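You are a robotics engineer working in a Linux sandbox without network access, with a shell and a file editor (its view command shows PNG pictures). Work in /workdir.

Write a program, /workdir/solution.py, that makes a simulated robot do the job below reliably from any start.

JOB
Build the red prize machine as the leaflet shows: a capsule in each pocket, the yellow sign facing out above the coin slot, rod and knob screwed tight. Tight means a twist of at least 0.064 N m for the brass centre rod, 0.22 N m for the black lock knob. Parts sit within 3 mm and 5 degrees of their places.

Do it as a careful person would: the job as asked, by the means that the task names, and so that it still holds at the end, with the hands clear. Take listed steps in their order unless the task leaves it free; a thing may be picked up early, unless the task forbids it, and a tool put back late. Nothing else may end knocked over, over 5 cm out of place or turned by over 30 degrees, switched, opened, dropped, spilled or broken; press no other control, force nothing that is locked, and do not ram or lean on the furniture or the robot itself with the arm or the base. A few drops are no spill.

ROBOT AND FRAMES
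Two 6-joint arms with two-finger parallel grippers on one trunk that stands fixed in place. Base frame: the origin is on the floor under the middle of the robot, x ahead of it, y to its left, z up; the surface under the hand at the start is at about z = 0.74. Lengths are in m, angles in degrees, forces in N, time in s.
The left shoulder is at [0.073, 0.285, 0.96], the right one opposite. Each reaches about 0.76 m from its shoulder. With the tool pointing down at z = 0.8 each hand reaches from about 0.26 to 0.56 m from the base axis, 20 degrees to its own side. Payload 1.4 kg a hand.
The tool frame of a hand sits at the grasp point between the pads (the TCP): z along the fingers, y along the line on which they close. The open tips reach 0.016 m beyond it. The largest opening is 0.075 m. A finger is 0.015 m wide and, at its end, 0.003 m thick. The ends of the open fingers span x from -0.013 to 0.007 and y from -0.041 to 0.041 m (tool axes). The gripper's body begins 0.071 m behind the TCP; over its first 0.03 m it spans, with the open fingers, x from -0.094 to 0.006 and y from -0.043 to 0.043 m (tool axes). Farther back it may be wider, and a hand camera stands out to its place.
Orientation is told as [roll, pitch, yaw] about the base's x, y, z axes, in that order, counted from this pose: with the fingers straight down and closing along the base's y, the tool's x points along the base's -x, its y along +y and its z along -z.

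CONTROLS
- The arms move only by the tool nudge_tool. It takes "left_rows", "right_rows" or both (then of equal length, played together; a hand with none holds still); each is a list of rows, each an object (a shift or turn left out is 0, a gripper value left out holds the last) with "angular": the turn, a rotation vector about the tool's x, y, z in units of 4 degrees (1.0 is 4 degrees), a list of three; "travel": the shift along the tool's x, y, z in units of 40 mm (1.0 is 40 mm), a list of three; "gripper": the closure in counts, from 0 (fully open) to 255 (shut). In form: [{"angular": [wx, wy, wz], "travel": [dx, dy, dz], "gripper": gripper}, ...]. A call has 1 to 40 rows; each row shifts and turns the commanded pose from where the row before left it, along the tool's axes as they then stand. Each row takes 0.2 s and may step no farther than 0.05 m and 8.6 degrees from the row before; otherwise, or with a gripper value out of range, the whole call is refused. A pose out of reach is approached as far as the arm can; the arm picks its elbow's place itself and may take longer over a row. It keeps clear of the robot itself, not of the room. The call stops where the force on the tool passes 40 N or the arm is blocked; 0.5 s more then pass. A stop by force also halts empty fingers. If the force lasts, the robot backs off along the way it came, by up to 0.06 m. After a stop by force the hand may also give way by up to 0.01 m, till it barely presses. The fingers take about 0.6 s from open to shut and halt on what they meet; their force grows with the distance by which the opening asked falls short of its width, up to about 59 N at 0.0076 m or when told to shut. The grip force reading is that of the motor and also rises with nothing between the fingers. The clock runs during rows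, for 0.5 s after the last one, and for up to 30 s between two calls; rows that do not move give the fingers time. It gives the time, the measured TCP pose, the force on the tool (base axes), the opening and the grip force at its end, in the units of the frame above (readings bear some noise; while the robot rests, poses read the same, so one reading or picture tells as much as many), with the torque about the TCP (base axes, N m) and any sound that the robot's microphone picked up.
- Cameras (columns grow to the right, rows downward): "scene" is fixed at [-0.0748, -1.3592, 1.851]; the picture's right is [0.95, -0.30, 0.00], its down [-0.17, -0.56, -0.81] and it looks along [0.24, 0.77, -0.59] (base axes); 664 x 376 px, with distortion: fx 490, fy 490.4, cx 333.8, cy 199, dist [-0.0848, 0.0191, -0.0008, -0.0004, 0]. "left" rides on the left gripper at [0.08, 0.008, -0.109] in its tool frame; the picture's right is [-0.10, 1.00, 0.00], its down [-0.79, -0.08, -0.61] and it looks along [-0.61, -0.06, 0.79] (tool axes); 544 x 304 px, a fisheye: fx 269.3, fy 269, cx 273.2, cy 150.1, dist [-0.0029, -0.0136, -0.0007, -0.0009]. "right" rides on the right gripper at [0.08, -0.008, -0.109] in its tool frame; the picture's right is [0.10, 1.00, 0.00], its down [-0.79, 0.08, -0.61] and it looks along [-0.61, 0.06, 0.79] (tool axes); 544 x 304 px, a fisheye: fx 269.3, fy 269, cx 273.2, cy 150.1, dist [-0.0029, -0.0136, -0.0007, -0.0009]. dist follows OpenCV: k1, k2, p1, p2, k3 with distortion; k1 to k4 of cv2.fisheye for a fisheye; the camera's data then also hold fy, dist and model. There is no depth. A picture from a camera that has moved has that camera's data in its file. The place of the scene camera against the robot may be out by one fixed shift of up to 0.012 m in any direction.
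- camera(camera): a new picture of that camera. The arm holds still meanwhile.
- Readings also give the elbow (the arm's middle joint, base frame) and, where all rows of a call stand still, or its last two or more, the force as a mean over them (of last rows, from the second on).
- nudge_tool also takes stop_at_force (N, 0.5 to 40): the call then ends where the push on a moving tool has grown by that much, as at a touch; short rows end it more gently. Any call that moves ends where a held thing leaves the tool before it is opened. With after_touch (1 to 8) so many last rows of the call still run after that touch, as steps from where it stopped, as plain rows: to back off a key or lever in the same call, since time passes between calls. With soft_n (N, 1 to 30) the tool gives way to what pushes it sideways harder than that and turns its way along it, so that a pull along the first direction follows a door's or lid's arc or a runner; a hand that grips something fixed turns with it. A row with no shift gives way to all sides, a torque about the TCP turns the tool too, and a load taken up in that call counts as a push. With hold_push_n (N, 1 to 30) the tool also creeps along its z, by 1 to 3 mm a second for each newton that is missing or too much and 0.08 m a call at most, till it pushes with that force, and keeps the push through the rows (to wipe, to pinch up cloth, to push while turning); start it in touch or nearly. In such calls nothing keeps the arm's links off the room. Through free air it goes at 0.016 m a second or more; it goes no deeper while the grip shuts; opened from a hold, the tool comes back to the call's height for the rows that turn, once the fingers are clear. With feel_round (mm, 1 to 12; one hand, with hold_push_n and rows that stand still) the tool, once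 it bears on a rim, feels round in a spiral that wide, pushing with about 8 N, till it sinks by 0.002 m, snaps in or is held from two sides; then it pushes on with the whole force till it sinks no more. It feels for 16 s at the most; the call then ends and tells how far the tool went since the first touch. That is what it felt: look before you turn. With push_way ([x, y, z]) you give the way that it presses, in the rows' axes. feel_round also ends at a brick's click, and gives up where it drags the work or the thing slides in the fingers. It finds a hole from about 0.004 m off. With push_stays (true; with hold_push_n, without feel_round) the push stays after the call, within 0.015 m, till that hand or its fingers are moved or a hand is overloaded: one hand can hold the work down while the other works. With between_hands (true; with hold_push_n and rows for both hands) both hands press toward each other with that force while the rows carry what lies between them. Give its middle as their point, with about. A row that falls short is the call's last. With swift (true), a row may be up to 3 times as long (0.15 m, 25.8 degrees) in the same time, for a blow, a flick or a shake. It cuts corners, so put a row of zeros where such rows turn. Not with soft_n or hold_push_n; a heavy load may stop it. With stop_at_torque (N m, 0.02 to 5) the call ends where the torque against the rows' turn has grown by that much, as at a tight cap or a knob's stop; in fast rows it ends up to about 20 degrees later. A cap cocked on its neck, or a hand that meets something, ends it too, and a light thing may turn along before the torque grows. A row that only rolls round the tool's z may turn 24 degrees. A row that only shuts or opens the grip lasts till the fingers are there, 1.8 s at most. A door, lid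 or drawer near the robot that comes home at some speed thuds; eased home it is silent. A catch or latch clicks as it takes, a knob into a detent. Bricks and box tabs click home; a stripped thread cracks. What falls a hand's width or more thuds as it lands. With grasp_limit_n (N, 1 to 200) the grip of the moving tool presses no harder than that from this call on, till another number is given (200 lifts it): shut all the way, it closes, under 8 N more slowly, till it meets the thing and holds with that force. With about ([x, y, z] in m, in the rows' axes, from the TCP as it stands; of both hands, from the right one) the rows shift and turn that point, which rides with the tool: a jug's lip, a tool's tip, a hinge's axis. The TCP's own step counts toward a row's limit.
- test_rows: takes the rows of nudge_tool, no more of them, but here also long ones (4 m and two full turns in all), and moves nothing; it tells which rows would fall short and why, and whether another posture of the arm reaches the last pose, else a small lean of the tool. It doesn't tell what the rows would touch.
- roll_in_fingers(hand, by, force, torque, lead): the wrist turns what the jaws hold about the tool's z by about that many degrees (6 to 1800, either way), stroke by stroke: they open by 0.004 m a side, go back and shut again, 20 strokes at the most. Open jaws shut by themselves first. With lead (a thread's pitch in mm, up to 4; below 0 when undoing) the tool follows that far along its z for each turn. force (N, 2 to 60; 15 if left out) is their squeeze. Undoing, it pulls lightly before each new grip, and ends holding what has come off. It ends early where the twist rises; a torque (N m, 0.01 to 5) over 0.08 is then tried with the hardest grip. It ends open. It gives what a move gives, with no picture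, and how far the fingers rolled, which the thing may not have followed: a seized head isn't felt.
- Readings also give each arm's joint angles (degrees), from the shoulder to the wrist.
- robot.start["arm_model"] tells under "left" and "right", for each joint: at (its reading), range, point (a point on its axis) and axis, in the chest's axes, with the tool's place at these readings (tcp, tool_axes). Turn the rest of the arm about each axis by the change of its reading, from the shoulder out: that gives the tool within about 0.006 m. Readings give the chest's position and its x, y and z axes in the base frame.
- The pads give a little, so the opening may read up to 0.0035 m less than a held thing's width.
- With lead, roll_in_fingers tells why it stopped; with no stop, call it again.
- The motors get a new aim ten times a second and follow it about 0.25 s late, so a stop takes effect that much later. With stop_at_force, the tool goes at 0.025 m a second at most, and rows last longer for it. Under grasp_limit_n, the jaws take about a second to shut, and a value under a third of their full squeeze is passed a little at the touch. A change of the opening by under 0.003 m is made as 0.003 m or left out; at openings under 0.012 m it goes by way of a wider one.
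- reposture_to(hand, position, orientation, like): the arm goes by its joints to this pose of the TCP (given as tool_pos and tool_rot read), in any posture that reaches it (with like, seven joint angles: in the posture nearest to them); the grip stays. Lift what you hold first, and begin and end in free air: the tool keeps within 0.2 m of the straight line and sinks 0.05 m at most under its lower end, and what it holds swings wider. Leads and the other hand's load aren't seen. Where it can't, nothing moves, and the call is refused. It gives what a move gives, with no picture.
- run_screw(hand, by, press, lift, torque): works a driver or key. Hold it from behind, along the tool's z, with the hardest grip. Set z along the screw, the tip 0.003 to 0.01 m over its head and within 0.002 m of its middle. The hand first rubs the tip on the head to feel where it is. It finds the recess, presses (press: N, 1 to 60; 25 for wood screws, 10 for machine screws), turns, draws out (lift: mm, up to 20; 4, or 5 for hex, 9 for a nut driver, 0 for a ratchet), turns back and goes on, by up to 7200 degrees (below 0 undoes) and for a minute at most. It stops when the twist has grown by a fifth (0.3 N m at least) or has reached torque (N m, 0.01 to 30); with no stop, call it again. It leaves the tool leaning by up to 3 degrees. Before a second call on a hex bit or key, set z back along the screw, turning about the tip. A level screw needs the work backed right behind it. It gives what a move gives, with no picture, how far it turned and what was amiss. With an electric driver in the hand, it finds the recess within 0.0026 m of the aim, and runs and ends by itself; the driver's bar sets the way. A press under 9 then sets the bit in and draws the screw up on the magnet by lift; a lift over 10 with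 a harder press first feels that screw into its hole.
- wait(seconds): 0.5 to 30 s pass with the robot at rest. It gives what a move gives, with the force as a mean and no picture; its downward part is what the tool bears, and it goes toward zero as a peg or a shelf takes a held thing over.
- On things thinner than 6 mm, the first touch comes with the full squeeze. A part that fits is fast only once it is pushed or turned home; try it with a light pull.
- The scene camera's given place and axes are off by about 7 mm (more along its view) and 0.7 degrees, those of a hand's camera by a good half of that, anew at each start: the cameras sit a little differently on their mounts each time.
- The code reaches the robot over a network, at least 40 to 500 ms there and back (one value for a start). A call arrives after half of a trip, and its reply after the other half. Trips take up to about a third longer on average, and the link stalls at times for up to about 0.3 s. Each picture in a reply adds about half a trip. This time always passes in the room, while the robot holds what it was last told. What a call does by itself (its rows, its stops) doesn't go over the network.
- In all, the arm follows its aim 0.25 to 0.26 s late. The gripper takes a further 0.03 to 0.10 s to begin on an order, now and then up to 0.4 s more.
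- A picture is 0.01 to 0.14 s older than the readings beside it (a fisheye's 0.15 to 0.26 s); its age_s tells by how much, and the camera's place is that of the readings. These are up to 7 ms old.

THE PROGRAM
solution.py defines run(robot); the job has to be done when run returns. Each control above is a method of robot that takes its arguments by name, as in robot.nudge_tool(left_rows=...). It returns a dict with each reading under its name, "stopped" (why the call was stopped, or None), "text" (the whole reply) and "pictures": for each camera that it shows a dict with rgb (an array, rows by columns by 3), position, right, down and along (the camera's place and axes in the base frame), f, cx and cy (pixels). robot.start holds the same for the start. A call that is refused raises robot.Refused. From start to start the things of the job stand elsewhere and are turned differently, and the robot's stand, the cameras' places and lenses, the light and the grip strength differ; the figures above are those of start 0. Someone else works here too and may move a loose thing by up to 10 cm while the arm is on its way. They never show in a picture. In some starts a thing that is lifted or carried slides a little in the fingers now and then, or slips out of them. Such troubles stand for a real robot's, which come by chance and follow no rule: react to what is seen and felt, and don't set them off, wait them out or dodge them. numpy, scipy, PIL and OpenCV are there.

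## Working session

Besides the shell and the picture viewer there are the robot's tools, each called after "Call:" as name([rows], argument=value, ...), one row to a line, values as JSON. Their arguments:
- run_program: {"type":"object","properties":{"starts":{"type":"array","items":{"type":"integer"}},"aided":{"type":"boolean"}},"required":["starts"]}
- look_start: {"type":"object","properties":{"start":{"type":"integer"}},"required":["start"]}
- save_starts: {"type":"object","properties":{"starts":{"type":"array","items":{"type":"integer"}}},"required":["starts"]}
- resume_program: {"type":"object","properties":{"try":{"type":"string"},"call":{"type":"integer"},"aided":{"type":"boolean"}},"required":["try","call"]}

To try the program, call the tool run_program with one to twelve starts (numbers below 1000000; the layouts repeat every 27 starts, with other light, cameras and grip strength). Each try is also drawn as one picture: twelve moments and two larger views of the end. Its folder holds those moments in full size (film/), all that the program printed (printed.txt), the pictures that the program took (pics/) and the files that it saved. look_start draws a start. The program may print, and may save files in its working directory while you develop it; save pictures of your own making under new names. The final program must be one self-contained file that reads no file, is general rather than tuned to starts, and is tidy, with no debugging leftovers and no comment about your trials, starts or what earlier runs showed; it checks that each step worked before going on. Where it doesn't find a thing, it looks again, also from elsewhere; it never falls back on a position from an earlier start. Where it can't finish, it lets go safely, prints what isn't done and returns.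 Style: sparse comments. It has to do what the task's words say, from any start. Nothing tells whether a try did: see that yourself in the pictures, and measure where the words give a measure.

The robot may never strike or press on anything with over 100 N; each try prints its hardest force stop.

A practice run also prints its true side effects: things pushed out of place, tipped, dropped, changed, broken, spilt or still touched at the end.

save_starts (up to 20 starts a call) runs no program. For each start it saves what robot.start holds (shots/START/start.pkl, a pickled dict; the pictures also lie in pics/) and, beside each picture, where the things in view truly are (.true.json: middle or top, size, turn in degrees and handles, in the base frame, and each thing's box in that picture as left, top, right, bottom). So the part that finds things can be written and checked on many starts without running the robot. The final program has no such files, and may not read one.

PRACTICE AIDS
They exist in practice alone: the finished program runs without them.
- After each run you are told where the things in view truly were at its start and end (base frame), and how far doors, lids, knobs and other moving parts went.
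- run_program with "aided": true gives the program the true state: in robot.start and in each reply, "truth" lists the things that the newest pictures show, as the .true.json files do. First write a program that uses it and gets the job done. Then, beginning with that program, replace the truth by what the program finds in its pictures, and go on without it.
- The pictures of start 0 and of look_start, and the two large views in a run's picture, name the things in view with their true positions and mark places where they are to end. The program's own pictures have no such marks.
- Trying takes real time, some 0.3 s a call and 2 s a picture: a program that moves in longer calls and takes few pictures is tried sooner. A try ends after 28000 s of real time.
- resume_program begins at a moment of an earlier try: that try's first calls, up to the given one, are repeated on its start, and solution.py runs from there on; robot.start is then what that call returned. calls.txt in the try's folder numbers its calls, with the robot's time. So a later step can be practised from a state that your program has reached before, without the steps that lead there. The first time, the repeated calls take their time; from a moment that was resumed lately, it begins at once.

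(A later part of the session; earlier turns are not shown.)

```bash
cd /workdir && cat src/c_vis.py
```

```text
# ---------------------------------------------------------------- shapes

def line(a, b, step=0.004):
    """Edge samples: rows of a point and the edge's direction."""
    a, b = np.array(a, float), np.array(b, float)
    n = max(2, round(np.linalg.norm(b - a) / step))
    along = (np.arange(n)[:, None] + 1) / (n + 1)
    return np.hstack([a + (b - a) * along, np.tile(unit(b - a), (n, 1))])


def outline(corners, step=0.004):
    return np.vstack([line(a, b, step) for a, b in zip(corners, corners[1:] + corners[:1])])


def rectangle(hx, hy, z, step=0.004, x=0.0, y=0.0):
    return outline([(x - hx, y - hy, z), (x + hx, y - hy, z), (x + hx, y + hy, z), (x - hx, y + hy, z)], step)


def uprights(hx, hy, z0, z1, step=0.004):
    return np.vstack([line((x, y, z0), (x, y, z1), step) for x in (-hx, hx) for y in (-hy, hy)])


def circle(radius, z, step=0.003, x=0.0, y=0.0):
    a = np.linspace(0, 2 * math.pi, max(8, round(2 * math.pi * radius / step)), endpoint=False)
    return np.c_[x + radius * np.cos(a), y + radius * np.sin(a), z + 0 * a, -np.sin(a), np.cos(a), 0 * a]


class Box:
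    def __init__(self, hx, hy, z0, z1, x=0.0, y=0.0, clear=False):
        self.centre = np.array([x, y, (z0 + z1) / 2])
        self.half = np.array([hx, hy, (z1 - z0) / 2])
        self.clear = clear

    def distance(self, points):
        d = np.abs(points - self.centre) - self.half
        return np.linalg.norm(np.maximum(d, 0), axis=-1) + np.minimum(d.max(-1), 0)

    def hides(self, eye, points, grow):
        d = points - eye
        d[np.abs(d) < 1e-9] = 1e-9
        a, b = (self.centre - self.half - grow - eye) / d, (self.centre + self.half + grow - eye) / d
        near, far = np.minimum(a, b).max(1), np.maximum(a, b).min(1)
        return (near < far) & (near < 1) & (far > 0)

    def contour(self, eye):
        return np.zeros((0, 6))

    def skin(self):
        steps = [np.linspace(-1, 1, 2 + int(h / 0.008)) for h in self.half]
        grid = np.array(list(itertools.product(*steps)))
        return self.centre + self.half * grid[(np.abs(grid) > 0.999).sum(1) > 1]


class Cylinder:
    def __init__(self, radius, z0, z1, sides=True, clear=False):
        self.radius, self.z0, self.z1, self.sides, self.clear = radius, z0, z1, sides, clear

    def distance(self, points):
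        d = np.stack([np.hypot(points[..., 0], points[..., 1]) - self.radius,
                      np.maximum(self.z0 - points[..., 2], points[..., 2] - self.z1)], -1)
        return np.linalg.norm(np.maximum(d, 0), axis=-1) + np.minimum(d.max(-1), 0)

    def hides(self, eye, points, grow):
        d = points - eye
        d[np.abs(d) < 1e-9] = 1e-9
        a, b = (d[:, :2] ** 2).sum(1), d[:, :2] @ eye[:2]
        disc = b * b - a * (eye[:2] @ eye[:2] - (self.radius + grow) ** 2)
        root = np.sqrt(np.maximum(disc, 0))
        low, high = (self.z0 - grow - eye[2]) / d[:, 2], (self.z1 + grow - eye[2]) / d[:, 2]
        near = np.maximum((-b - root) / a, np.minimum(low, high))
        far = np.minimum((-b + root) / a, np.maximum(low, high))
        return (disc > 0) & (near < far) & (near < 1) & (far > 0)

    def contour(self, eye):
        """The two lines along which the cylinder's side shows against what lies behind it."""
        away = math.hypot(eye[0], eye[1])
        if not self.sides:
            return np.zeros((0, 6))
        half = math.acos(min(1.0, self.radius / (away + 1e-9)))
        ends = [self.radius * np.array([math.cos(a), math.sin(a)])
                for a in math.atan2(eye[1], eye[0]) + np.array([-half, half])]
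        return np.vstack([line((*e, self.z0), (*e, self.z1), 0.003) for e in ends])

    def skin(self):
        levels = np.linspace(self.z0, self.z1, 2 + int((self.z1 - self.z0) / 0.02))
        return np.vstack([circle(self.radius, z, 0.014)[:, :3] for z in levels])


class Shape:
    """Edges that show in pictures, and solids that hide them and must not be hit."""

    def __init__(self, name, edges, solids):
        self.name, self.edges, self.solids = name, np.vstack(edges), solids
        self.skin = np.vstack([solid.skin() for solid in solids])
        self.middle = (self.skin.min(0) + self.skin.max(0)) / 2
        self.size = np.linalg.norm(self.skin - self.middle, axis=1).max()
        self.height = self.skin[:, 2].max()
        rim = np.unique((self.skin * [1, 1, 0]).round(3), axis=0)
        self.foot = np.vstack([rim, 0.6 * rim[::3], 0.25 * rim[::8]])


class Body:
    """A thing on the table, or one that rides in a holder; seat is its pose there."""

    def __init__(self, shape, seat=None, holder=None):
        self.name, self.shape, self.seat, self.holder = shape.name, shape, seat, holder

    @property
    def pose(self):
        return self.holder.pose @ self.seat if self.holder else self.seat

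    @pose.setter
    def pose(self, pose):
        self.seat = inverse(self.holder.pose) @ pose if self.holder else pose

    @property
    def pos(self):
        return self.pose[:3, 3]

    @property
    def middle(self):
        return apply(self.pose, self.shape.middle)

    @property
    def skin(self):
        return apply(self.pose, self.shape.skin)

    def distance(self, points):
        local = apply(inverse(self.pose), points)
        return np.min([solid.distance(local) for solid in self.shape.solids], axis=0)

    def hides(self, eye, points, grow):
        back = inverse(self.pose)
        eye, points = apply(back, eye), apply(back, points)
        hidden = np.zeros(len(points), bool)
        for solid in self.shape.solids:
            if not solid.clear:
                hidden |= solid.hides(eye, points, grow)
        return hidden


# ---------------------------------------------------------------- pictures

class View:
    """A picture with its camera. Hand pictures also know the arm and what it hides."""

    def __init__(self, picture):
        self.rgb = picture["rgb"]
        self.image = cv2.GaussianBlur(self.rgb.astype(np.float32), (0, 0), 0.6)
        u, _, v = np.linalg.svd(np.array([picture["right"], picture["down"], picture["along"]]).T)
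        self.pose = frame(u @ v, picture["position"])
        self.focal = np.array([picture["f"], picture["fy"]])
        self.centre = np.array([picture["cx"], picture["cy"]])
        self.dist = np.array(picture["dist"])
        self.fisheye = picture["model"] == "fisheye"
        rows, cols = np.indices(self.rgb.shape[:2])
        rim = 1.06 * self.focal[0] if self.fisheye else np.inf
        self.blind = (np.hypot(cols - self.centre[0], rows - self.centre[1]) > rim).astype(np.uint8)
        self.arm = self.joints = self.hues = None

    @property
    def eye(self):
        return self.pose[:3, 3]

    def pixels(self, local):
        r = np.hypot(local[..., 0], local[..., 1]) + 1e-12
        k = self.dist
        if self.fisheye:
            t = np.minimum(np.arctan2(r, local[..., 2]), 1.5)
            bent = t * (1 + t * t * (k[0] + t * t * (k[1] + t * t * (k[2] + t * t * k[3]))))
        else:
            t = np.minimum(r / np.maximum(local[..., 2], 1e-6), 1.5)
            bent = t * (1 + t * t * (k[0] + t * t * k[1]))
        return local[..., :2] * (bent / r)[..., None] * self.focal + self.centre

    def project(self, points):
        return self.pixels((points - self.eye) @ self.pose[:3, :3])

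    def blot(self, pieces, balls, grow):
        """Marks as hidden what lies behind convex pieces and balls."""
        mask = np.zeros_like(self.blind)
        for piece in pieces:
            local = (piece - self.eye) @ self.pose[:3, :3]
            if local[:, 2].min() > 0.005:
                cv2.fillConvexPoly(mask, cv2.convexHull(self.pixels(local).round().astype(np.int32)), 1)
        for ball in balls:
            local = (ball[:3] - self.eye) @ self.pose[:3, :3]
            if local[2] > 0.005:
                radius = 1.1 * self.focal[0] * ball[3] / np.linalg.norm(local)
                cv2.circle(mask, self.pixels(local).round().astype(int).tolist(), int(radius), 1, -1)
        self.blind |= cv2.dilate(mask, cv2.getStructuringElement(cv2.MORPH_ELLIPSE, (2 * grow + 1,) * 2))

    def shows(self, uv):
        rows, cols = self.blind.shape
        u, v = np.round(uv[..., 0]).astype(int), np.round(uv[..., 1]).astype(int)
        inside = (u > 2) & (u < cols - 3) & (v > 2) & (v < rows - 3)
        return inside & (self.blind[v.clip(0, rows - 1), u.clip(0, cols - 1)] == 0)

    def sees(self, points, bodies=(), own=None):
        seen = self.shows(self.project(points))
        rays = points - self.eye
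        depth = np.linalg.norm(rays, axis=1)
        for body in bodies:
            offset = body.middle - self.eye
            if (offset @ offset - (rays @ offset / depth) ** 2).min() < (body.shape.size + 0.03) ** 2:
                seen &= ~body.hides(self.eye, points, -0.0003)
        if own is not None:
            seen &= ~own.hides(self.eye, points, -0.0003)
        return seen

    def colours(self, uv, image=None):
        grid = uv.reshape(-1, uv.shape[-2], 2).astype(np.float32)
        out = cv2.remap(self.image if image is None else image, grid, None, cv2.INTER_CUBIC,
                        borderMode=cv2.BORDER_REPLICATE)
        return out.reshape(uv.shape[:-1] + out.shape[2:])


class Trace:
    """A body's visible edge samples in a view, each with the picture's contrast across it."""
    STEP = 0.5

    def __init__(self, view, body, others):
        self.view, self.body = view, body
        eye = apply(inverse(body.pose), view.eye)
        samples = np.vstack([body.shape.edges] + [s.contour(eye) for s in body.shape.solids])
        points, tangents = apply(body.pose, samples[:, :3]), samples[:, 3:] @ body.pose[:3, :3].T
        uv = view.project(points)
        run = view.project(points + 1e-4 * tangents) - uv
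        scale = 1e-4 * view.focal[0] / np.linalg.norm(points - view.eye, axis=1)
        keep = view.sees(points, [b for b in others if b is not body], body)
        keep &= np.linalg.norm(run, axis=1) > 0.15 * scale
        self.local, self.points, self.uv, self.run = samples[keep, :3], points[keep], uv[keep], unit(run[keep])
        self.normal = self.run[:, ::-1] * [1, -1]
        self.count = int(keep.sum())
        self.slope = np.stack([((view.project(self.points + 1e-5 * axis) - self.uv) * self.normal).sum(1)
                               for axis in np.eye(3)], 1) / 1e-5

    def motion(self, centre):
        """Pixels across each edge for a twist of the body about centre."""
        return np.hstack([self.slope, np.cross(self.points - centre, self.slope)])

    def scan(self, reach):
        offsets = np.arange(-reach - 1, reach + 1) * self.STEP
        offsets = np.r_[offsets, offsets[-1] + self.STEP]
        middle = self.uv[:, None] + offsets[None, :, None] * self.normal[:, None]
        before, on, after = (self.view.colours(middle + a * self.run[:, None]) for a in (-1, 0, 1))
        mean = (before + on + after) / 3
        across = np.linalg.norm(mean[:, 2:] - mean[:, :-2], axis=-1)
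        lengthwise = np.linalg.norm(after - before, axis=-1)[:, 1:-1] / 2
        contrast = np.maximum(across - lengthwise, 0) / (1.5 + 0.015 * mean[:, 1:-1].mean(-1))
        a, b, c = across[:, :-2], across[:, 1:-1], across[:, 2:]
        self.peaks = np.zeros(across.shape, np.float32)
        self.peaks[:, 1:-1] = (b >= a) & (b > c)
        self.peaks *= contrast ** 2 / (contrast ** 2 + 4) * self.view.shows(middle[:, 1:-1])
        self.places = np.tile(offsets[1:-1], (self.count, 1))
        self.places[:, 1:-1] += np.clip(0.5 * (a - c) / np.minimum(a - 2 * b + c, -1e-6), -1, 1) * self.STEP


def sift(peaks, motion, rng, draws=600):
    """Cross-entropy search for the unit-normal step that lays most samples on edges."""
    count, dof = motion.shape
    reach = peaks.shape[1] // 2
    rows = np.arange(count)[:, None] * peaks.shape[1]
    mean, root = np.zeros(dof), np.eye(dof)
    motion = (motion / Trace.STEP).astype(np.float32)
    for _ in range(14):
        blur = max(1.2, 0.3 * float(np.sqrt(((motion @ root) ** 2).sum(1).mean())))
        kernel = np.exp(-0.5 * (np.arange(-int(3 * blur), int(3 * blur) + 1) / blur) ** 2)
        field = 1 - np.exp(-1.5 * cv2.filter2D(peaks, -1, kernel[None], borderType=cv2.BORDER_CONSTANT))
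        field[:, [0, -1]] = 0
        steps = mean + rng.standard_normal((draws, dof)) @ root.T
        index = (motion @ steps.T.astype(np.float32) + reach + 0.5).clip(0, 2 * reach).astype(np.int32)
        score = field.ravel()[rows + index].sum(0) - 0.4 * (steps ** 2).sum(1)
        best = steps[np.argsort(-score)[:draws // 12]]
        mean = best.mean(0)
        root = np.linalg.cholesky(0.8 * np.cov(best.T).reshape(dof, dof) + 0.2 * root @ root.T)
        if blur == 1.2 and np.sqrt(((motion @ root) ** 2).sum(1).mean()) < 1.5:
            break
    return mean


def pull(peaks, places, moved, width):
    """For each sample: how far its edge is, and how surely it has one."""
    gap = places - moved[:, None]
    weight = peaks * np.exp(-0.5 * (gap / width) ** 2)
    total = weight.sum(1)
    return (weight * gap).sum(1) / (total + 1e-9), total / (total + 0.15)


class Fit:
    """Moves cameras and bodies, each within its one-sigma twists, till the edges match.

    free maps a view or a body to its twists about its eye or middle. Bodies that are
    seen but not free stand still and so hold the cameras."""
    NOISE = 0.9

    def __init__(self, views, bodies, free, others=(), seed=0):
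        self.views, self.bodies = views, bodies
        self.others = list(dict.fromkeys(list(bodies) + list(others)))
        self.items = {}
        dof = 0
        for item, twists in free.items():
            twists = twists[:, np.abs(twists).sum(0) > 0]
            if twists.shape[1] > 6:
                twists = np.linalg.cholesky(twists @ twists.T)
            centre = (item.eye if isinstance(item, View) else item.middle).copy()
            self.items[item] = (slice(dof, dof + twists.shape[1]), twists, centre, item.pose.copy())
            dof += twists.shape[1]
        self.state = np.zeros(dof)
        self.cov = np.eye(dof)
        self.traces = []
        rng = np.random.default_rng(seed)
        for search in (True, False):
            self.round(rng if search else None)

    def round(self, rng):
        self.traces = [t for t in (Trace(v, b, self.others) for v in self.views for b in self.bodies) if t.count > 2]
        if not self.traces:
            return
        motion = np.vstack([self.motion(trace) for trace in self.traces])
        reach = 8 if rng is None else int(np.clip(3 * np.linalg.norm(motion, axis=1).max() + 2, 4, 45) / Trace.STEP)
        for trace in self.traces:
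            trace.scan(reach)
        peaks, places = (np.vstack([getattr(t, name) for t in self.traces]) for name in ("peaks", "places"))
        step = np.zeros(len(self.state))
        if rng is not None and len(step):
            some = slice(None, None, 1 + len(peaks) // 500)
            step = sift(peaks[some], motion[some], rng)
        for width in (1.2, 0.9, 0.7, 0.6, 0.5, 0.5):
            gap, sure = pull(peaks, places, motion @ step, width)
            weighted = motion.T * sure / self.NOISE ** 2
            self.cov = np.linalg.inv(weighted @ motion + np.eye(len(step)))
            step = step + self.cov @ (weighted @ gap - self.state - step)
        self.state += step
        for item, (span, twists, centre, start) in self.items.items():
            item.pose = nudged(start, twists @ self.state[span], centre)
        ends = np.cumsum([t.count for t in self.traces])[:-1]
        for trace, s, g in zip(self.traces, np.split(sure, ends), np.split(gap, ends)):
            trace.sure, trace.gap = s, g

    def motion(self, trace):
        rows = np.zeros((trace.count, len(self.state)))
        for item, sign in ((trace.body, 1), (trace.body.holder, 1), (trace.view, -1)):
            if item in self.items:
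                span, twists, centre, _ = self.items[item]
                rows[:, span] = sign * trace.motion(centre + (twists @ self.state[span])[:3]) @ twists
        return rows

    def support(self, body, view=None):
        """The share of the body's visible samples that lie on an edge, and how many these are."""
        sure = [t.sure for t in self.traces if body in (t.body, t.body.holder) and view in (None, t.view)]
        sure = np.concatenate(sure) if sure else np.zeros(1)
        return float(sure.mean() / 0.85), float(sure.sum() / 0.85)

    def undo(self):
        for item, (_, _, _, start) in self.items.items():
            item.pose = start
```

```bash
cd /workdir && cat src/c_wfind.py src/d_parts.py src/d_robot.py src/e_room.py
```

```text
# ---------------------------------------------------------------- searching pictures

GREY, SHADOW, WHITE, DARK, BLACK, RED, WOOD, YELLOW, GOLD, BLUE = range(10)
PALETTE = np.array([(1, 1, 1), (0.68, 0.68, 0.68), (1.38, 1.36, 1.33), (0.42, 0.42, 0.4), (0.17, 0.17, 0.17),
                    (1.35, 0.52, 0.47), (1.03, 0.83, 0.58), (1.42, 1.17, 0.68), (0.76, 0.54, 0.08), (0.27, 0.52, 0.68)])


def redness(rgb):
    r, g, b = np.moveaxis(rgb, -1, 0)
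    return np.clip(((r - np.maximum(g, b)) / (r + 25) - 0.22) / 0.15, 0, 1) * (g - b < 0.45 * (r - b))


def table_grid(step, x=(0.18, 0.86), y=(-0.62, 0.62)):
    xs, ys = np.meshgrid(np.arange(*x, step), np.arange(*y, step), indexing="ij")
    return np.stack([xs, ys, np.full(xs.shape, TABLE)], -1)


def hues(view):
    """Each pixel's share in each colour of the palette, judged against the table's grey."""
    def tones(rgb):
        total = rgb.sum(-1) + 0.3
        return np.stack([0.8 * np.log(total), 6 * (rgb[..., 0] - rgb[..., 1]) / total,
                         6 * (rgb[..., 1] - rgb[..., 2]) / total], -1).astype(np.float32)

    if view.hues is None:
        uv = view.project(table_grid(0.015, (0.36, 0.68), (-0.48, 0.48)).reshape(1, -1, 3))
        plain = view.colours(uv)[view.shows(uv)]
        plain = plain[np.ptp(plain, axis=1) < 0.25 * plain.max(1)]
        grey = np.percentile(plain, 60, axis=0) if len(plain) > 20 else np.full(3, 165.0)
        known = tones(PALETTE)
        nearness = (tones(view.image / grey) @ known.T - (known ** 2).sum(1) / 2) / 0.12 ** 2
        shares = np.exp(nearness - nearness.max(-1, keepdims=True))
        view.hues = (255 * shares / shares.sum(-1, keepdims=True)).astype(np.uint8)
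    return view.hues


def red_boxes(view, half, height, spots):
    """Poses, best first, at which a box on one of the spots fills a red patch of the picture."""
    red = np.where(view.blind, 0.4, redness(view.image)).astype(np.float32)
    tops = view.project(spots + UP * height)
    spots = spots[view.shows(tops) & (view.colours(tops[None], cv2.blur(red, (15, 15)))[0] > 0.5)]
    corners = np.array(list(itertools.product((-half, 0, half), (-half, 0, half), (0, height))))
    scored = []
    for spot, angle in itertools.product(spots, np.arange(0, 90, 6) * DEG):
        pose = yawed(angle, spot)
        uv = view.project(apply(pose, corners))
        low = np.maximum(uv.min(0).astype(int), 0)
        patch = red[low[1]:int(uv[:, 1].max()) + 1:2, low[0]:int(uv[:, 0].max()) + 1:2]
        mask = cv2.fillConvexPoly(np.zeros(patch.shape, np.uint8), cv2.convexHull(((uv - low) * 4).astype(np.int32)), 1, shift=3)
        scored.append((float((patch[mask > 0] - 0.4).sum()), pose))
    best = []
    for score, pose in sorted(scored, key=lambda entry: -entry[0]):
        if score > 50 and all(np.linalg.norm(pose[:3, 3] - other[:3, 3]) > 0.08 for other in best):
            best.append(pose)
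    return best


class Pattern:
    """How a thing looks from above: groups of level points that have, or lack, some colours."""
    STEP = 0.003

    def __init__(self, period, *groups):
        self.angles = np.arange(0, period, 3) * DEG
        self.groups = [(colours, weight, np.array(points)[:, :3]) for colours, weight, points in groups]

    def search(self, views, count=4, **area):
        """The best scores over the table, each with its pose."""
        grid = table_grid(self.STEP, **area)
        rows, cols = grid.shape[:2]
        pad, maps = 45, {}
        for colours, _, points in self.groups:
            if (colours, points[0, 2]) not in maps:
                maps[colours, points[0, 2]] = np.pad(self.level(views, grid + UP * points[0, 2], colours), pad)
        best, turn = np.zeros((2, rows, cols), np.float32)
        for angle in self.angles:
            score = np.zeros_like(best)
            for colours, weight, points in self.groups:
                cells = (apply(yawed(angle), points)[:, :2] / self.STEP).round().astype(int) + pad
                level = maps[colours, points[0, 2]]
                score += sum(level[i:i + rows, j:j + cols] for i, j in cells) * (weight / len(cells))
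            turn[score > best] = angle
            best = np.maximum(best, score)
        found = []
        for _ in range(count):
            cell = np.unravel_index(best.argmax(), best.shape)
            found.append((float(best[cell]), yawed(float(turn[cell]), grid[cell])))
            best[np.linalg.norm(grid - grid[cell], axis=-1) < 0.025] = 0
        return found

    @staticmethod
    def level(views, points, colours):
        """How much of these colours the views show at the points, near and steep views counting most."""
        total, weights = 0.0, 0.5
        for view in views:
            uv, rays = view.project(points), view.eye - points
            squares = (rays ** 2).sum(-1)
            weight = view.shows(uv) * np.maximum(rays[..., 2] / np.sqrt(squares) - 0.3, 0) / squares ** 2 / 4
            total = total + weight * view.colours(uv, hues(view)[..., list(colours)].sum(-1, dtype=np.float32) / 255)
            weights = weights + weight
        return (total / weights).astype(np.float32)


# ---------------------------------------------------------------- the kit (origins at the foot, z up)

DECK, DRIVE_TOP, CORNER, POCKET = 0.092, 0.102, 0.057, 0.03
QUARTERS = np.arange(4) * math.pi / 2
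CORNERS = [(x, y) for x in (-CORNER, CORNER) for y in (-CORNER, CORNER)]


def grooved(z):
    side = [(-7, -7), (-2.2, -7), (-2.2, -3.7), (2.2, -3.7), (2.2, -7)]
    return outline([tuple(apply(yawed(a), (x / 1000, y / 1000, z))) for a in QUARTERS for x, y in side], 0.002)


def block(name, hx, hy, height):
    return Shape(name, [rectangle(hx, hy, height), rectangle(hx, hy, 0, 0.008)], [Box(hx, hy, 0, height)])


BASE = Shape("base", [rectangle(0.07, 0.07, DECK), rectangle(0.07, 0.07, 0.002, 0.006), uprights(0.07, 0.07, 0, DECK, 0.006),
              rectangle(0.0112, 0.0112, DRIVE_TOP, 0.003), circle(0.004, DRIVE_TOP)]
             + [rectangle(0.0077, 0.0077, DECK, 0.003, x, y) for x, y in CORNERS],
             [Box(0.07, 0.07, 0, DECK), Box(0.011, 0.011, DECK, DRIVE_TOP),
              Box(0.034, 0.002, 0.002, 0.087, y=-0.072), Box(0.025, 0.011, 0.04, 0.07, y=-0.081)])
WHEEL = Shape("wheel", [circle(0.0493, 0.014), circle(0.0493, 0, 0.006), circle(0.012, 0.036), circle(0.0065, 0.036, 0.002)]
              + [circle(0.015, 0.014, 0.003, POCKET * math.cos(a), POCKET * math.sin(a)) for a in QUARTERS],
              [Cylinder(0.049, 0, 0.014, sides=False), Cylinder(0.012, 0.014, 0.036)])
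CAPSULE = Shape("capsule", [circle(0.014, 0.001, 0.002), circle(0.014, 0.0075, 0.002)],
                [Cylinder(0.014, 0, 0.0075), Cylinder(0.014, 0.0075, 0.024, clear=True),
                 Cylinder(0.009, 0.024, 0.033, sides=False, clear=True)])
ROD = Shape("rod", [circle(0.0058, 0.12, 0.002), circle(0.0037, 0.133, 0.002), circle(0.0058, 0.008, 0.002)],
            [Cylinder(0.004, 0, 0.008), Cylinder(0.0059, 0.008, 0.12), Cylinder(0.004, 0.12, 0.133)])
POST = Shape("post", [grooved(0.124), uprights(0.0069, 0.0069, 0, 0.124), rectangle(0.0069, 0.0069, 0, 0.002)],
             [Box(0.0069, 0.0069, 0, 0.1234)])
PANE_EDGES = [rectangle(0.053, 0.0015, 0.1), rectangle(0.053, 0.0015, 0.094), uprights(0.053, 0.0015, 0, 0.1, 0.008),
              line((-0.053, 0, 0), (0.053, 0, 0))]
PANE_SOLIDS = [Box(0.053, 0.0015, 0.094, 0.1), Box(0.053, 0.0015, 0, 0.094, clear=True)]
PANE = Shape("pane", PANE_EDGES, PANE_SOLIDS)
SIGN = Shape("sign pane", PANE_EDGES + [outline([(x, -0.0017, z) for x, z in
                                    ((-0.0425, 0.046), (0.0425, 0.046), (0.0425, 0.087), (-0.0425, 0.087))])],
             PANE_SOLIDS + [Box(0.042, 0.0002, 0.0465, 0.0865, y=-0.0015)])
LID = Shape("lid", [rectangle(0.07, 0.07, 0.0098), rectangle(0.07, 0.07, 0), circle(0.0166, 0.0275), circle(0.0064, 0.028, 0.002)],
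            [Box(0.07, 0.07, 0, 0.0098), Cylinder(0.0168, 0.0098, 0.0275)])
KNOB = Shape("knob", [circle(0.015, 0, 0.002), circle(0.015, 0.016), circle(0.0132, 0.0185, 0.002)],
             [Cylinder(0.015, 0, 0.016), Cylinder(0.0132, 0.016, 0.0185, sides=False)])
POST_RACK = block("post rack", 0.096, 0.03, 0.035)
PANE_RACK = block("pane rack", 0.0663, 0.071, 0.022)
TRAY = block("capsule tray", 0.099, 0.0285, 0.011)

WARM = (WOOD, YELLOW)
SLOTS = {POST_RACK: [(POST, shift(x, 0, 0.005)) for x in (-0.072, -0.036, 0, 0.036)] + [(ROD, shift(0.072, 0, 0.005))],
         PANE_RACK: [(SIGN, shift(0, -0.054, 0.005))] + [(PANE, shift(0, y, 0.005)) for y in (-0.018, 0.018, 0.054)],
         TRAY: [(CAPSULE, shift(x, 0, 0.004)) for x in (-0.0705, -0.0235, 0.0235, 0.0705)]}


def spots(radius, z, places):
    return np.vstack([circle(radius, z, 0.008, x, y) for x, y in places])


def bars(z, ys):
    return np.vstack([line((-0.055, y, z), (0.055, y, z), 0.018) for y in ys])


CAPSULE_ROW = [(x, 0) for x in (-0.0705, -0.0235, 0.0235, 0.0705)]
PATTERNS = {
    LID: Pattern(90, ((RED,), 1, rectangle(0.064, 0.064, 0.01, 0.016)), ((RED,), -1, rectangle(0.08, 0.08, 0.01, 0.02))),
    WHEEL: Pattern(90, ((WHITE,), 0.6, circle(0.046, 0.014, 0.014)), ((WHITE,), -0.6, circle(0.057, 0.014, 0.018)),
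                   ((DARK, BLACK), 0.5, spots(0.009, 0.014, [(POCKET, 0), (0, POCKET), (-POCKET, 0), (0, -POCKET)])),
                   ((DARK, BLACK), -0.5, circle(0.046, 0.014, 0.014))),
    KNOB: Pattern(1, ((BLACK,), 0.5, circle(0.01, 0.014, 0.005)), ((BLACK, DARK), 0.5, circle(0.01, 0.014, 0.005)),
                  ((BLACK, DARK), -1, circle(0.026, 0.014, 0.012))),
    TRAY: Pattern(180, (WARM, 1, spots(0.006, 0.018, CAPSULE_ROW)), (WARM, -0.6, rectangle(0.1, 0.025, 0.018, 0.02)),
                  (WARM, -0.4, spots(0.002, 0.018, [(-0.047, 0), (0, 0), (0.047, 0)]))),
    POST_RACK: Pattern(360, (WARM, 0.8, rectangle(0.09, 0.024, 0.035, 0.014)), (WARM, -0.8, rectangle(0.107, 0.041, 0.035, 0.018)),
                       ((GOLD,), 0.2, [(0.072, 0, 0.115)]), ((GOLD,), 0.2, [(0.072, 0, 0.07)])),
    PANE_RACK: Pattern(360, ((BLUE,), 0.7, bars(0.102, (-0.054, -0.018, 0.018, 0.054))), ((BLUE,), -0.4, bars(0.102, (-0.036, 0, 0.036))),
                       (WARM, 0.5, rectangle(0.06, 0.065, 0.022, 0.02)), (WARM, -0.5, rectangle(0.077, 0.082, 0.022, 0.022)),
                       ((GOLD,), 0.3, line((-0.045, -0.055, 0.072), (0.045, -0.055, 0.072), 0.018))),
}
PORTABLE = (WHEEL, KNOB, LID)


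# ---------------------------------------------------------------- the robot's bulk

FINGER = np.array([[16, 8, 3], [9, 11, 5], [2, 14, 7], [-6, 20, 9], [-14, 27, 11], [-22, 34, 14], [-31, 42, 17],
                   [-42, 56, 22], [-52, 80, 26], [-58, 94, 29], [-71, 94, 29]]) / 1000
HAND_BALLS = np.array([(x, y, -86, 19) for x in (-80, -56, -32, -8) for y in (-28, 0, 28)]
                      + [(-44, 0, -120, 38), (-44, 0, -150, 38), (4, 0, -122, 16), (28, 0, -122, 16),
                         (54, 0, -120, 16), (84, 0, -118, 24)]) / 1000
STAND = Body(Shape("stand", [np.zeros((0, 6))], [Box(0.15, 0.42, 0.6, 0.92, x=-0.02), Box(0.06, 0.08, 0.9, 1.6, x=-0.04)]),
             np.eye(4))


def finger_pieces(opening):
    """Convex pieces of both fingers and of the slide that bears them, in the tool frame."""
    pieces = []
    for side in (-1, 1):
        rings = [[(x, side * (opening / 2 + y), z) for x in (0.006, -reach) for y in (0, thick)]
                 for z, reach, thick in FINGER]
        pieces += [np.array(a + b) for a, b in zip(rings, rings[1:])]
    for y in np.linspace(-0.066, 0.044, 6):
        pieces.append(np.array(list(itertools.product((0.008, -0.094), (y, y + 0.022), (-0.06, -0.1)))))
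    return pieces


def finger_points(opening):
    return np.array([(x, side * (opening / 2 + y), z, 0) for side in (-1, 1) for z, reach, thick in FINGER
                     for x in np.linspace(0.006, -reach, 2 + int(reach / 0.011)) for y in (0, thick)])


def carried(T, balls):
    """Balls given in the tool frame, at each of the tool poses T."""
    points = balls[:, :3] @ np.swapaxes(T[..., :3, :3], -1, -2) + T[..., None, :3, 3]
    return np.concatenate([points, np.broadcast_to(balls[:, 3:], points.shape[:-1] + (1,))], -1)


def link_balls(arm, q):
    shoulder, elbow, bend, wrist = np.moveaxis(arm.chain(q)[1], -2, 0)
    points = [shoulder + (elbow - shoulder) * t for t in (0.5, 0.75, 1)]
    points += [elbow + (bend - elbow) * t for t in (0.2, 0.4, 0.6, 0.8, 1)] + [wrist]
    points = np.stack(points, -2)
    return np.concatenate([points, np.full(points.shape[:-1] + (1,), 0.048)], -1)


def rough_balls(arm, q, opening):
    """A coarse hull of the whole arm, for keeping the arms apart."""
    fingers = [(x, side * (opening / 2 + y), z, r) for side in (-1, 1) for x, y, z, r in
               ((-0.003, 0.002, 0.005, 0.012), (-0.012, 0.006, -0.02, 0.02), (-0.02, 0.012, -0.05, 0.028),
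                (-0.065, 0.012, -0.06, 0.028))]
    return np.concatenate([carried(arm.tool(q), np.vstack([fingers, HAND_BALLS])), link_balls(arm, q)], -2)


# ---------------------------------------------------------------- free space

LEAFLET_END = -0.25


class Room:
    """What stands on the table, and ways for the arms between it."""

    def __init__(self, arms):
        self.arms = arms
        self.bodies = []
        self.floor, self.wall, self.bounds = TABLE + 0.145, 0.66, None
        self.rng = np.random.default_rng(1)

    def stake_out(self):
        """The things all stand on the table and before the leaflet, so the space between them is safe."""
        points = np.vstack([body.skin for body in self.bodies])
        self.floor, self.wall = TABLE, points[points[:, 1] > LEAFLET_END, 0].max() + 0.03
        self.bounds = points[:, :2].min(0) - 0.03, points[:, :2].max(0) + 0.03

    def elbowroom(self, outlines, points, bounded=True):
        """How far points on the table are from these outlines and from the bounds."""
        step, (low, high) = 0.0025, self.bounds
        xs, ys = np.meshgrid(*(np.arange(a, b, step) for a, b in zip(low, high)))
        free = (np.pad(((xs < self.wall - 0.01) | (ys < LEAFLET_END))[1:-1, 1:-1], 1) | (not bounded)).astype(np.uint8)
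        for outline in outlines:
            cv2.fillConvexPoly(free, cv2.convexHull(((outline[:, :2] - low) / step).round().astype(np.int32)), 0)
        cells = ((points[..., :2] - low) / step).round().astype(int).clip(0, np.array(free.shape[::-1]) - 1)
        return cv2.distanceTransform(free, cv2.DIST_L2, 5)[cells[..., 1], cells[..., 0]] * step

    def other(self, arm):
        return next(a for a in self.arms if a is not arm)

    def standing(self, but=()):
        held = [arm.held for arm in self.arms]
        return [b for b in self.bodies if b not in held and b not in but]

    def gaps(self, balls, bodies, far=0.06):
        """For each row of balls, the least distance to the bodies."""
        flat = balls.reshape(-1, 4)
        gaps = np.full(len(flat), far)
        for body in bodies:
            offset = flat[:, :3] - body.middle
            near = np.flatnonzero(np.einsum("ij,ij->i", offset, offset) < (body.shape.size + gaps + flat[:, 3]) ** 2)
            if len(near):
                gaps[near] = np.minimum(gaps[near], body.distance(flat[near, :3]) - flat[near, 3])
        return gaps.reshape(balls.shape[:-1]).min(-1)

    def clearance(self, arm, q, opening=None, but=(), loaded=True, alone=False):
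        """The room left round the arm, with what it holds, at each row of joint readings."""
        q = np.atleast_2d(q)
        opening = arm.opening if opening is None else opening
        hand = [finger_points(opening), HAND_BALLS]
        if loaded and arm.held:
            skin = apply(arm.grasp, arm.held.shape.skin)
            hand.append(np.c_[skin, np.zeros(len(skin))])
        balls = np.concatenate([carried(arm.tool(q), np.vstack(hand)), link_balls(arm, q)[:, 3:]], 1)
        room = np.minimum(self.gaps(balls, self.standing(but) + [STAND]), (balls[..., 2] - balls[..., 3]).min(1) - self.floor)
        wall = self.wall + 0.3 * (balls[..., 2] - TABLE) + 2 * np.maximum(LEAFLET_END - balls[..., 1], 0)
        room = np.minimum(room, (wall - balls[..., 0] - balls[..., 3]).min(1))
        shoulder, elbow = np.moveaxis(arm.chain(q)[1][:, :2, None], 1, 0)
        offsets, bone = balls[:, :-6, :3] - shoulder, unit(elbow - shoulder)
        offsets = offsets - bone * (offsets * bone).sum(-1, keepdims=True).clip(-0.03, UPPER_ARM)
        room = np.minimum(room, (np.linalg.norm(offsets, axis=-1) - balls[:, :-6, 3]).min(1) - 0.05)
        other = self.other(arm)
        if not alone:
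            mine, theirs = rough_balls(arm, q, opening), rough_balls(other, other.joints, other.opening)
            if loaded and arm.held:
                mine = np.concatenate([mine, carried(arm.tool(q), hand[2][::4])], 1)
            squares = (mine[..., :3] ** 2).sum(-1)[..., None] + (theirs[:, :3] ** 2).sum(1) - 2 * mine[..., :3] @ theirs[:, :3].T
            apart = np.sqrt(np.maximum(squares, 0)) - mine[..., 3:] - theirs[:, 3]
            room = np.minimum(room, apart.min((1, 2)) - 0.02)
            if other.held:
                room = np.minimum(room, self.gaps(balls, [other.held]))
        return room

    def between(self, arm, a, b, step=0.012):
        return np.linspace(a, b, 2 + int(self.effort(a, b) / step))

    @staticmethod
    def effort(a, b):
        return np.linalg.norm((b - a) * [0.45, 0.4, 0.35, 0.22, 0.2, 0.1], axis=-1)

    def passable(self, arm, a, b, wanted):
        """Whether the straight way in joint space is free; wanted(q) is the room asked for."""
        way = self.between(arm, a, b)[1:-1]
        for some in (way[2::5], np.delete(way, np.s_[2::5], 0)):
            if len(some) and (self.clearance(arm, some) < wanted(some)).any():
                return False
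        return True

    def route(self, arm, goal, room=0.02):
        """Joint readings to pass through on a free way to goal, or None."""
        ends = np.array([arm.joints, goal])
        tight = np.minimum(self.clearance(arm, ends), room) - 0.002

        def wanted(q):
            return np.minimum((tight + 0.25 * self.effort(q[:, None], ends)).min(1), room)

        if self.passable(arm, *ends, wanted):
            return ends
        tools = arm.tool(ends)
        nodes = [arm.solve(shift(z=z) @ T @ shift(z=-back)) for T in tools for z in (0, 0.03, 0.07, 0.12) for back in (0, 0.04)]
        blend = self.rng.uniform(-0.1, 1.1, (120, 1))
        nodes += list(ends[0] + (ends[1] - ends[0]) * blend + [0, -0.15, -0.15, 0, 0, 0]
                      + self.rng.normal(0, 1, (120, 6)) * [0.25, 0.25, 0.25, 0.3, 0.2, 0.3])
        nodes = np.array(nodes)
        nodes = nodes[arm.margin(nodes) > 3]
        nodes = np.vstack([ends, nodes[self.clearance(arm, nodes) > wanted(nodes)][:70]])
        cost = self.effort(nodes[:, None], nodes[None]) + 0.03
        checked = {(0, 1): False}
        cost[0, 1] = cost[1, 0] = np.inf
        while len(checked) < 250:
            before = dijkstra(cost, indices=0, return_predecessors=True)[1]
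            if before[1] < 0:
                return None
            chain = [1]
            while chain[-1]:
                chain.append(before[chain[-1]])
            for a, b in zip(chain, chain[1:]):
                key = (min(a, b), max(a, b))
                if key not in checked:
                    checked[key] = self.passable(arm, nodes[a], nodes[b], wanted)
                if not checked[key]:
                    cost[a, b] = cost[b, a] = np.inf
                    break
            else:
                return nodes[chain[::-1]]
        return None

    def outlooks(self, arm, target, distance, elevation, count=2500):
        """Joint readings from which the camera has target above the fingers, and the camera's poses."""
        draw = self.rng.uniform
        rays = about(2, draw(-math.pi, math.pi, count)) @ about(1, math.pi / 2 + draw(*elevation, count) * DEG)
        cameras = np.tile(np.eye(4), (count, 1, 1))
        cameras[:, :3, :3] = rays @ about(2, draw(-math.pi, math.pi, count)) @ about(0, -draw(13, 18, count) * DEG)
        cameras[:, :3, 3] = target - rays[..., 2] * draw(*distance, (count, 1))
        q = arm.solve(cameras @ inverse(arm.lens()))
        good = arm.margin(q) > 6
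        return q[good], cameras[good]

    def exposed(self, arm, eye, points, but=()):
        """The share of points that neither the things nor the other arm hide from eye."""
        other = self.other(arm)
        balls = rough_balls(other, other.joints, other.opening)
        rays, offsets = points - eye, balls[:, :3] - eye
        along = unit(rays) @ offsets.T
        hidden = (((offsets ** 2).sum(1) - along ** 2 < balls[:, 3] ** 2) & (along > 0)
                  & (along < np.linalg.norm(rays, axis=1)[:, None])).any(1)
        for body in self.standing(but):
            if np.linalg.norm(body.middle - points.mean(0)) < 0.3:
                hidden |= body.hides(eye, points, -0.0005)
        return 1 - hidden.mean()
```

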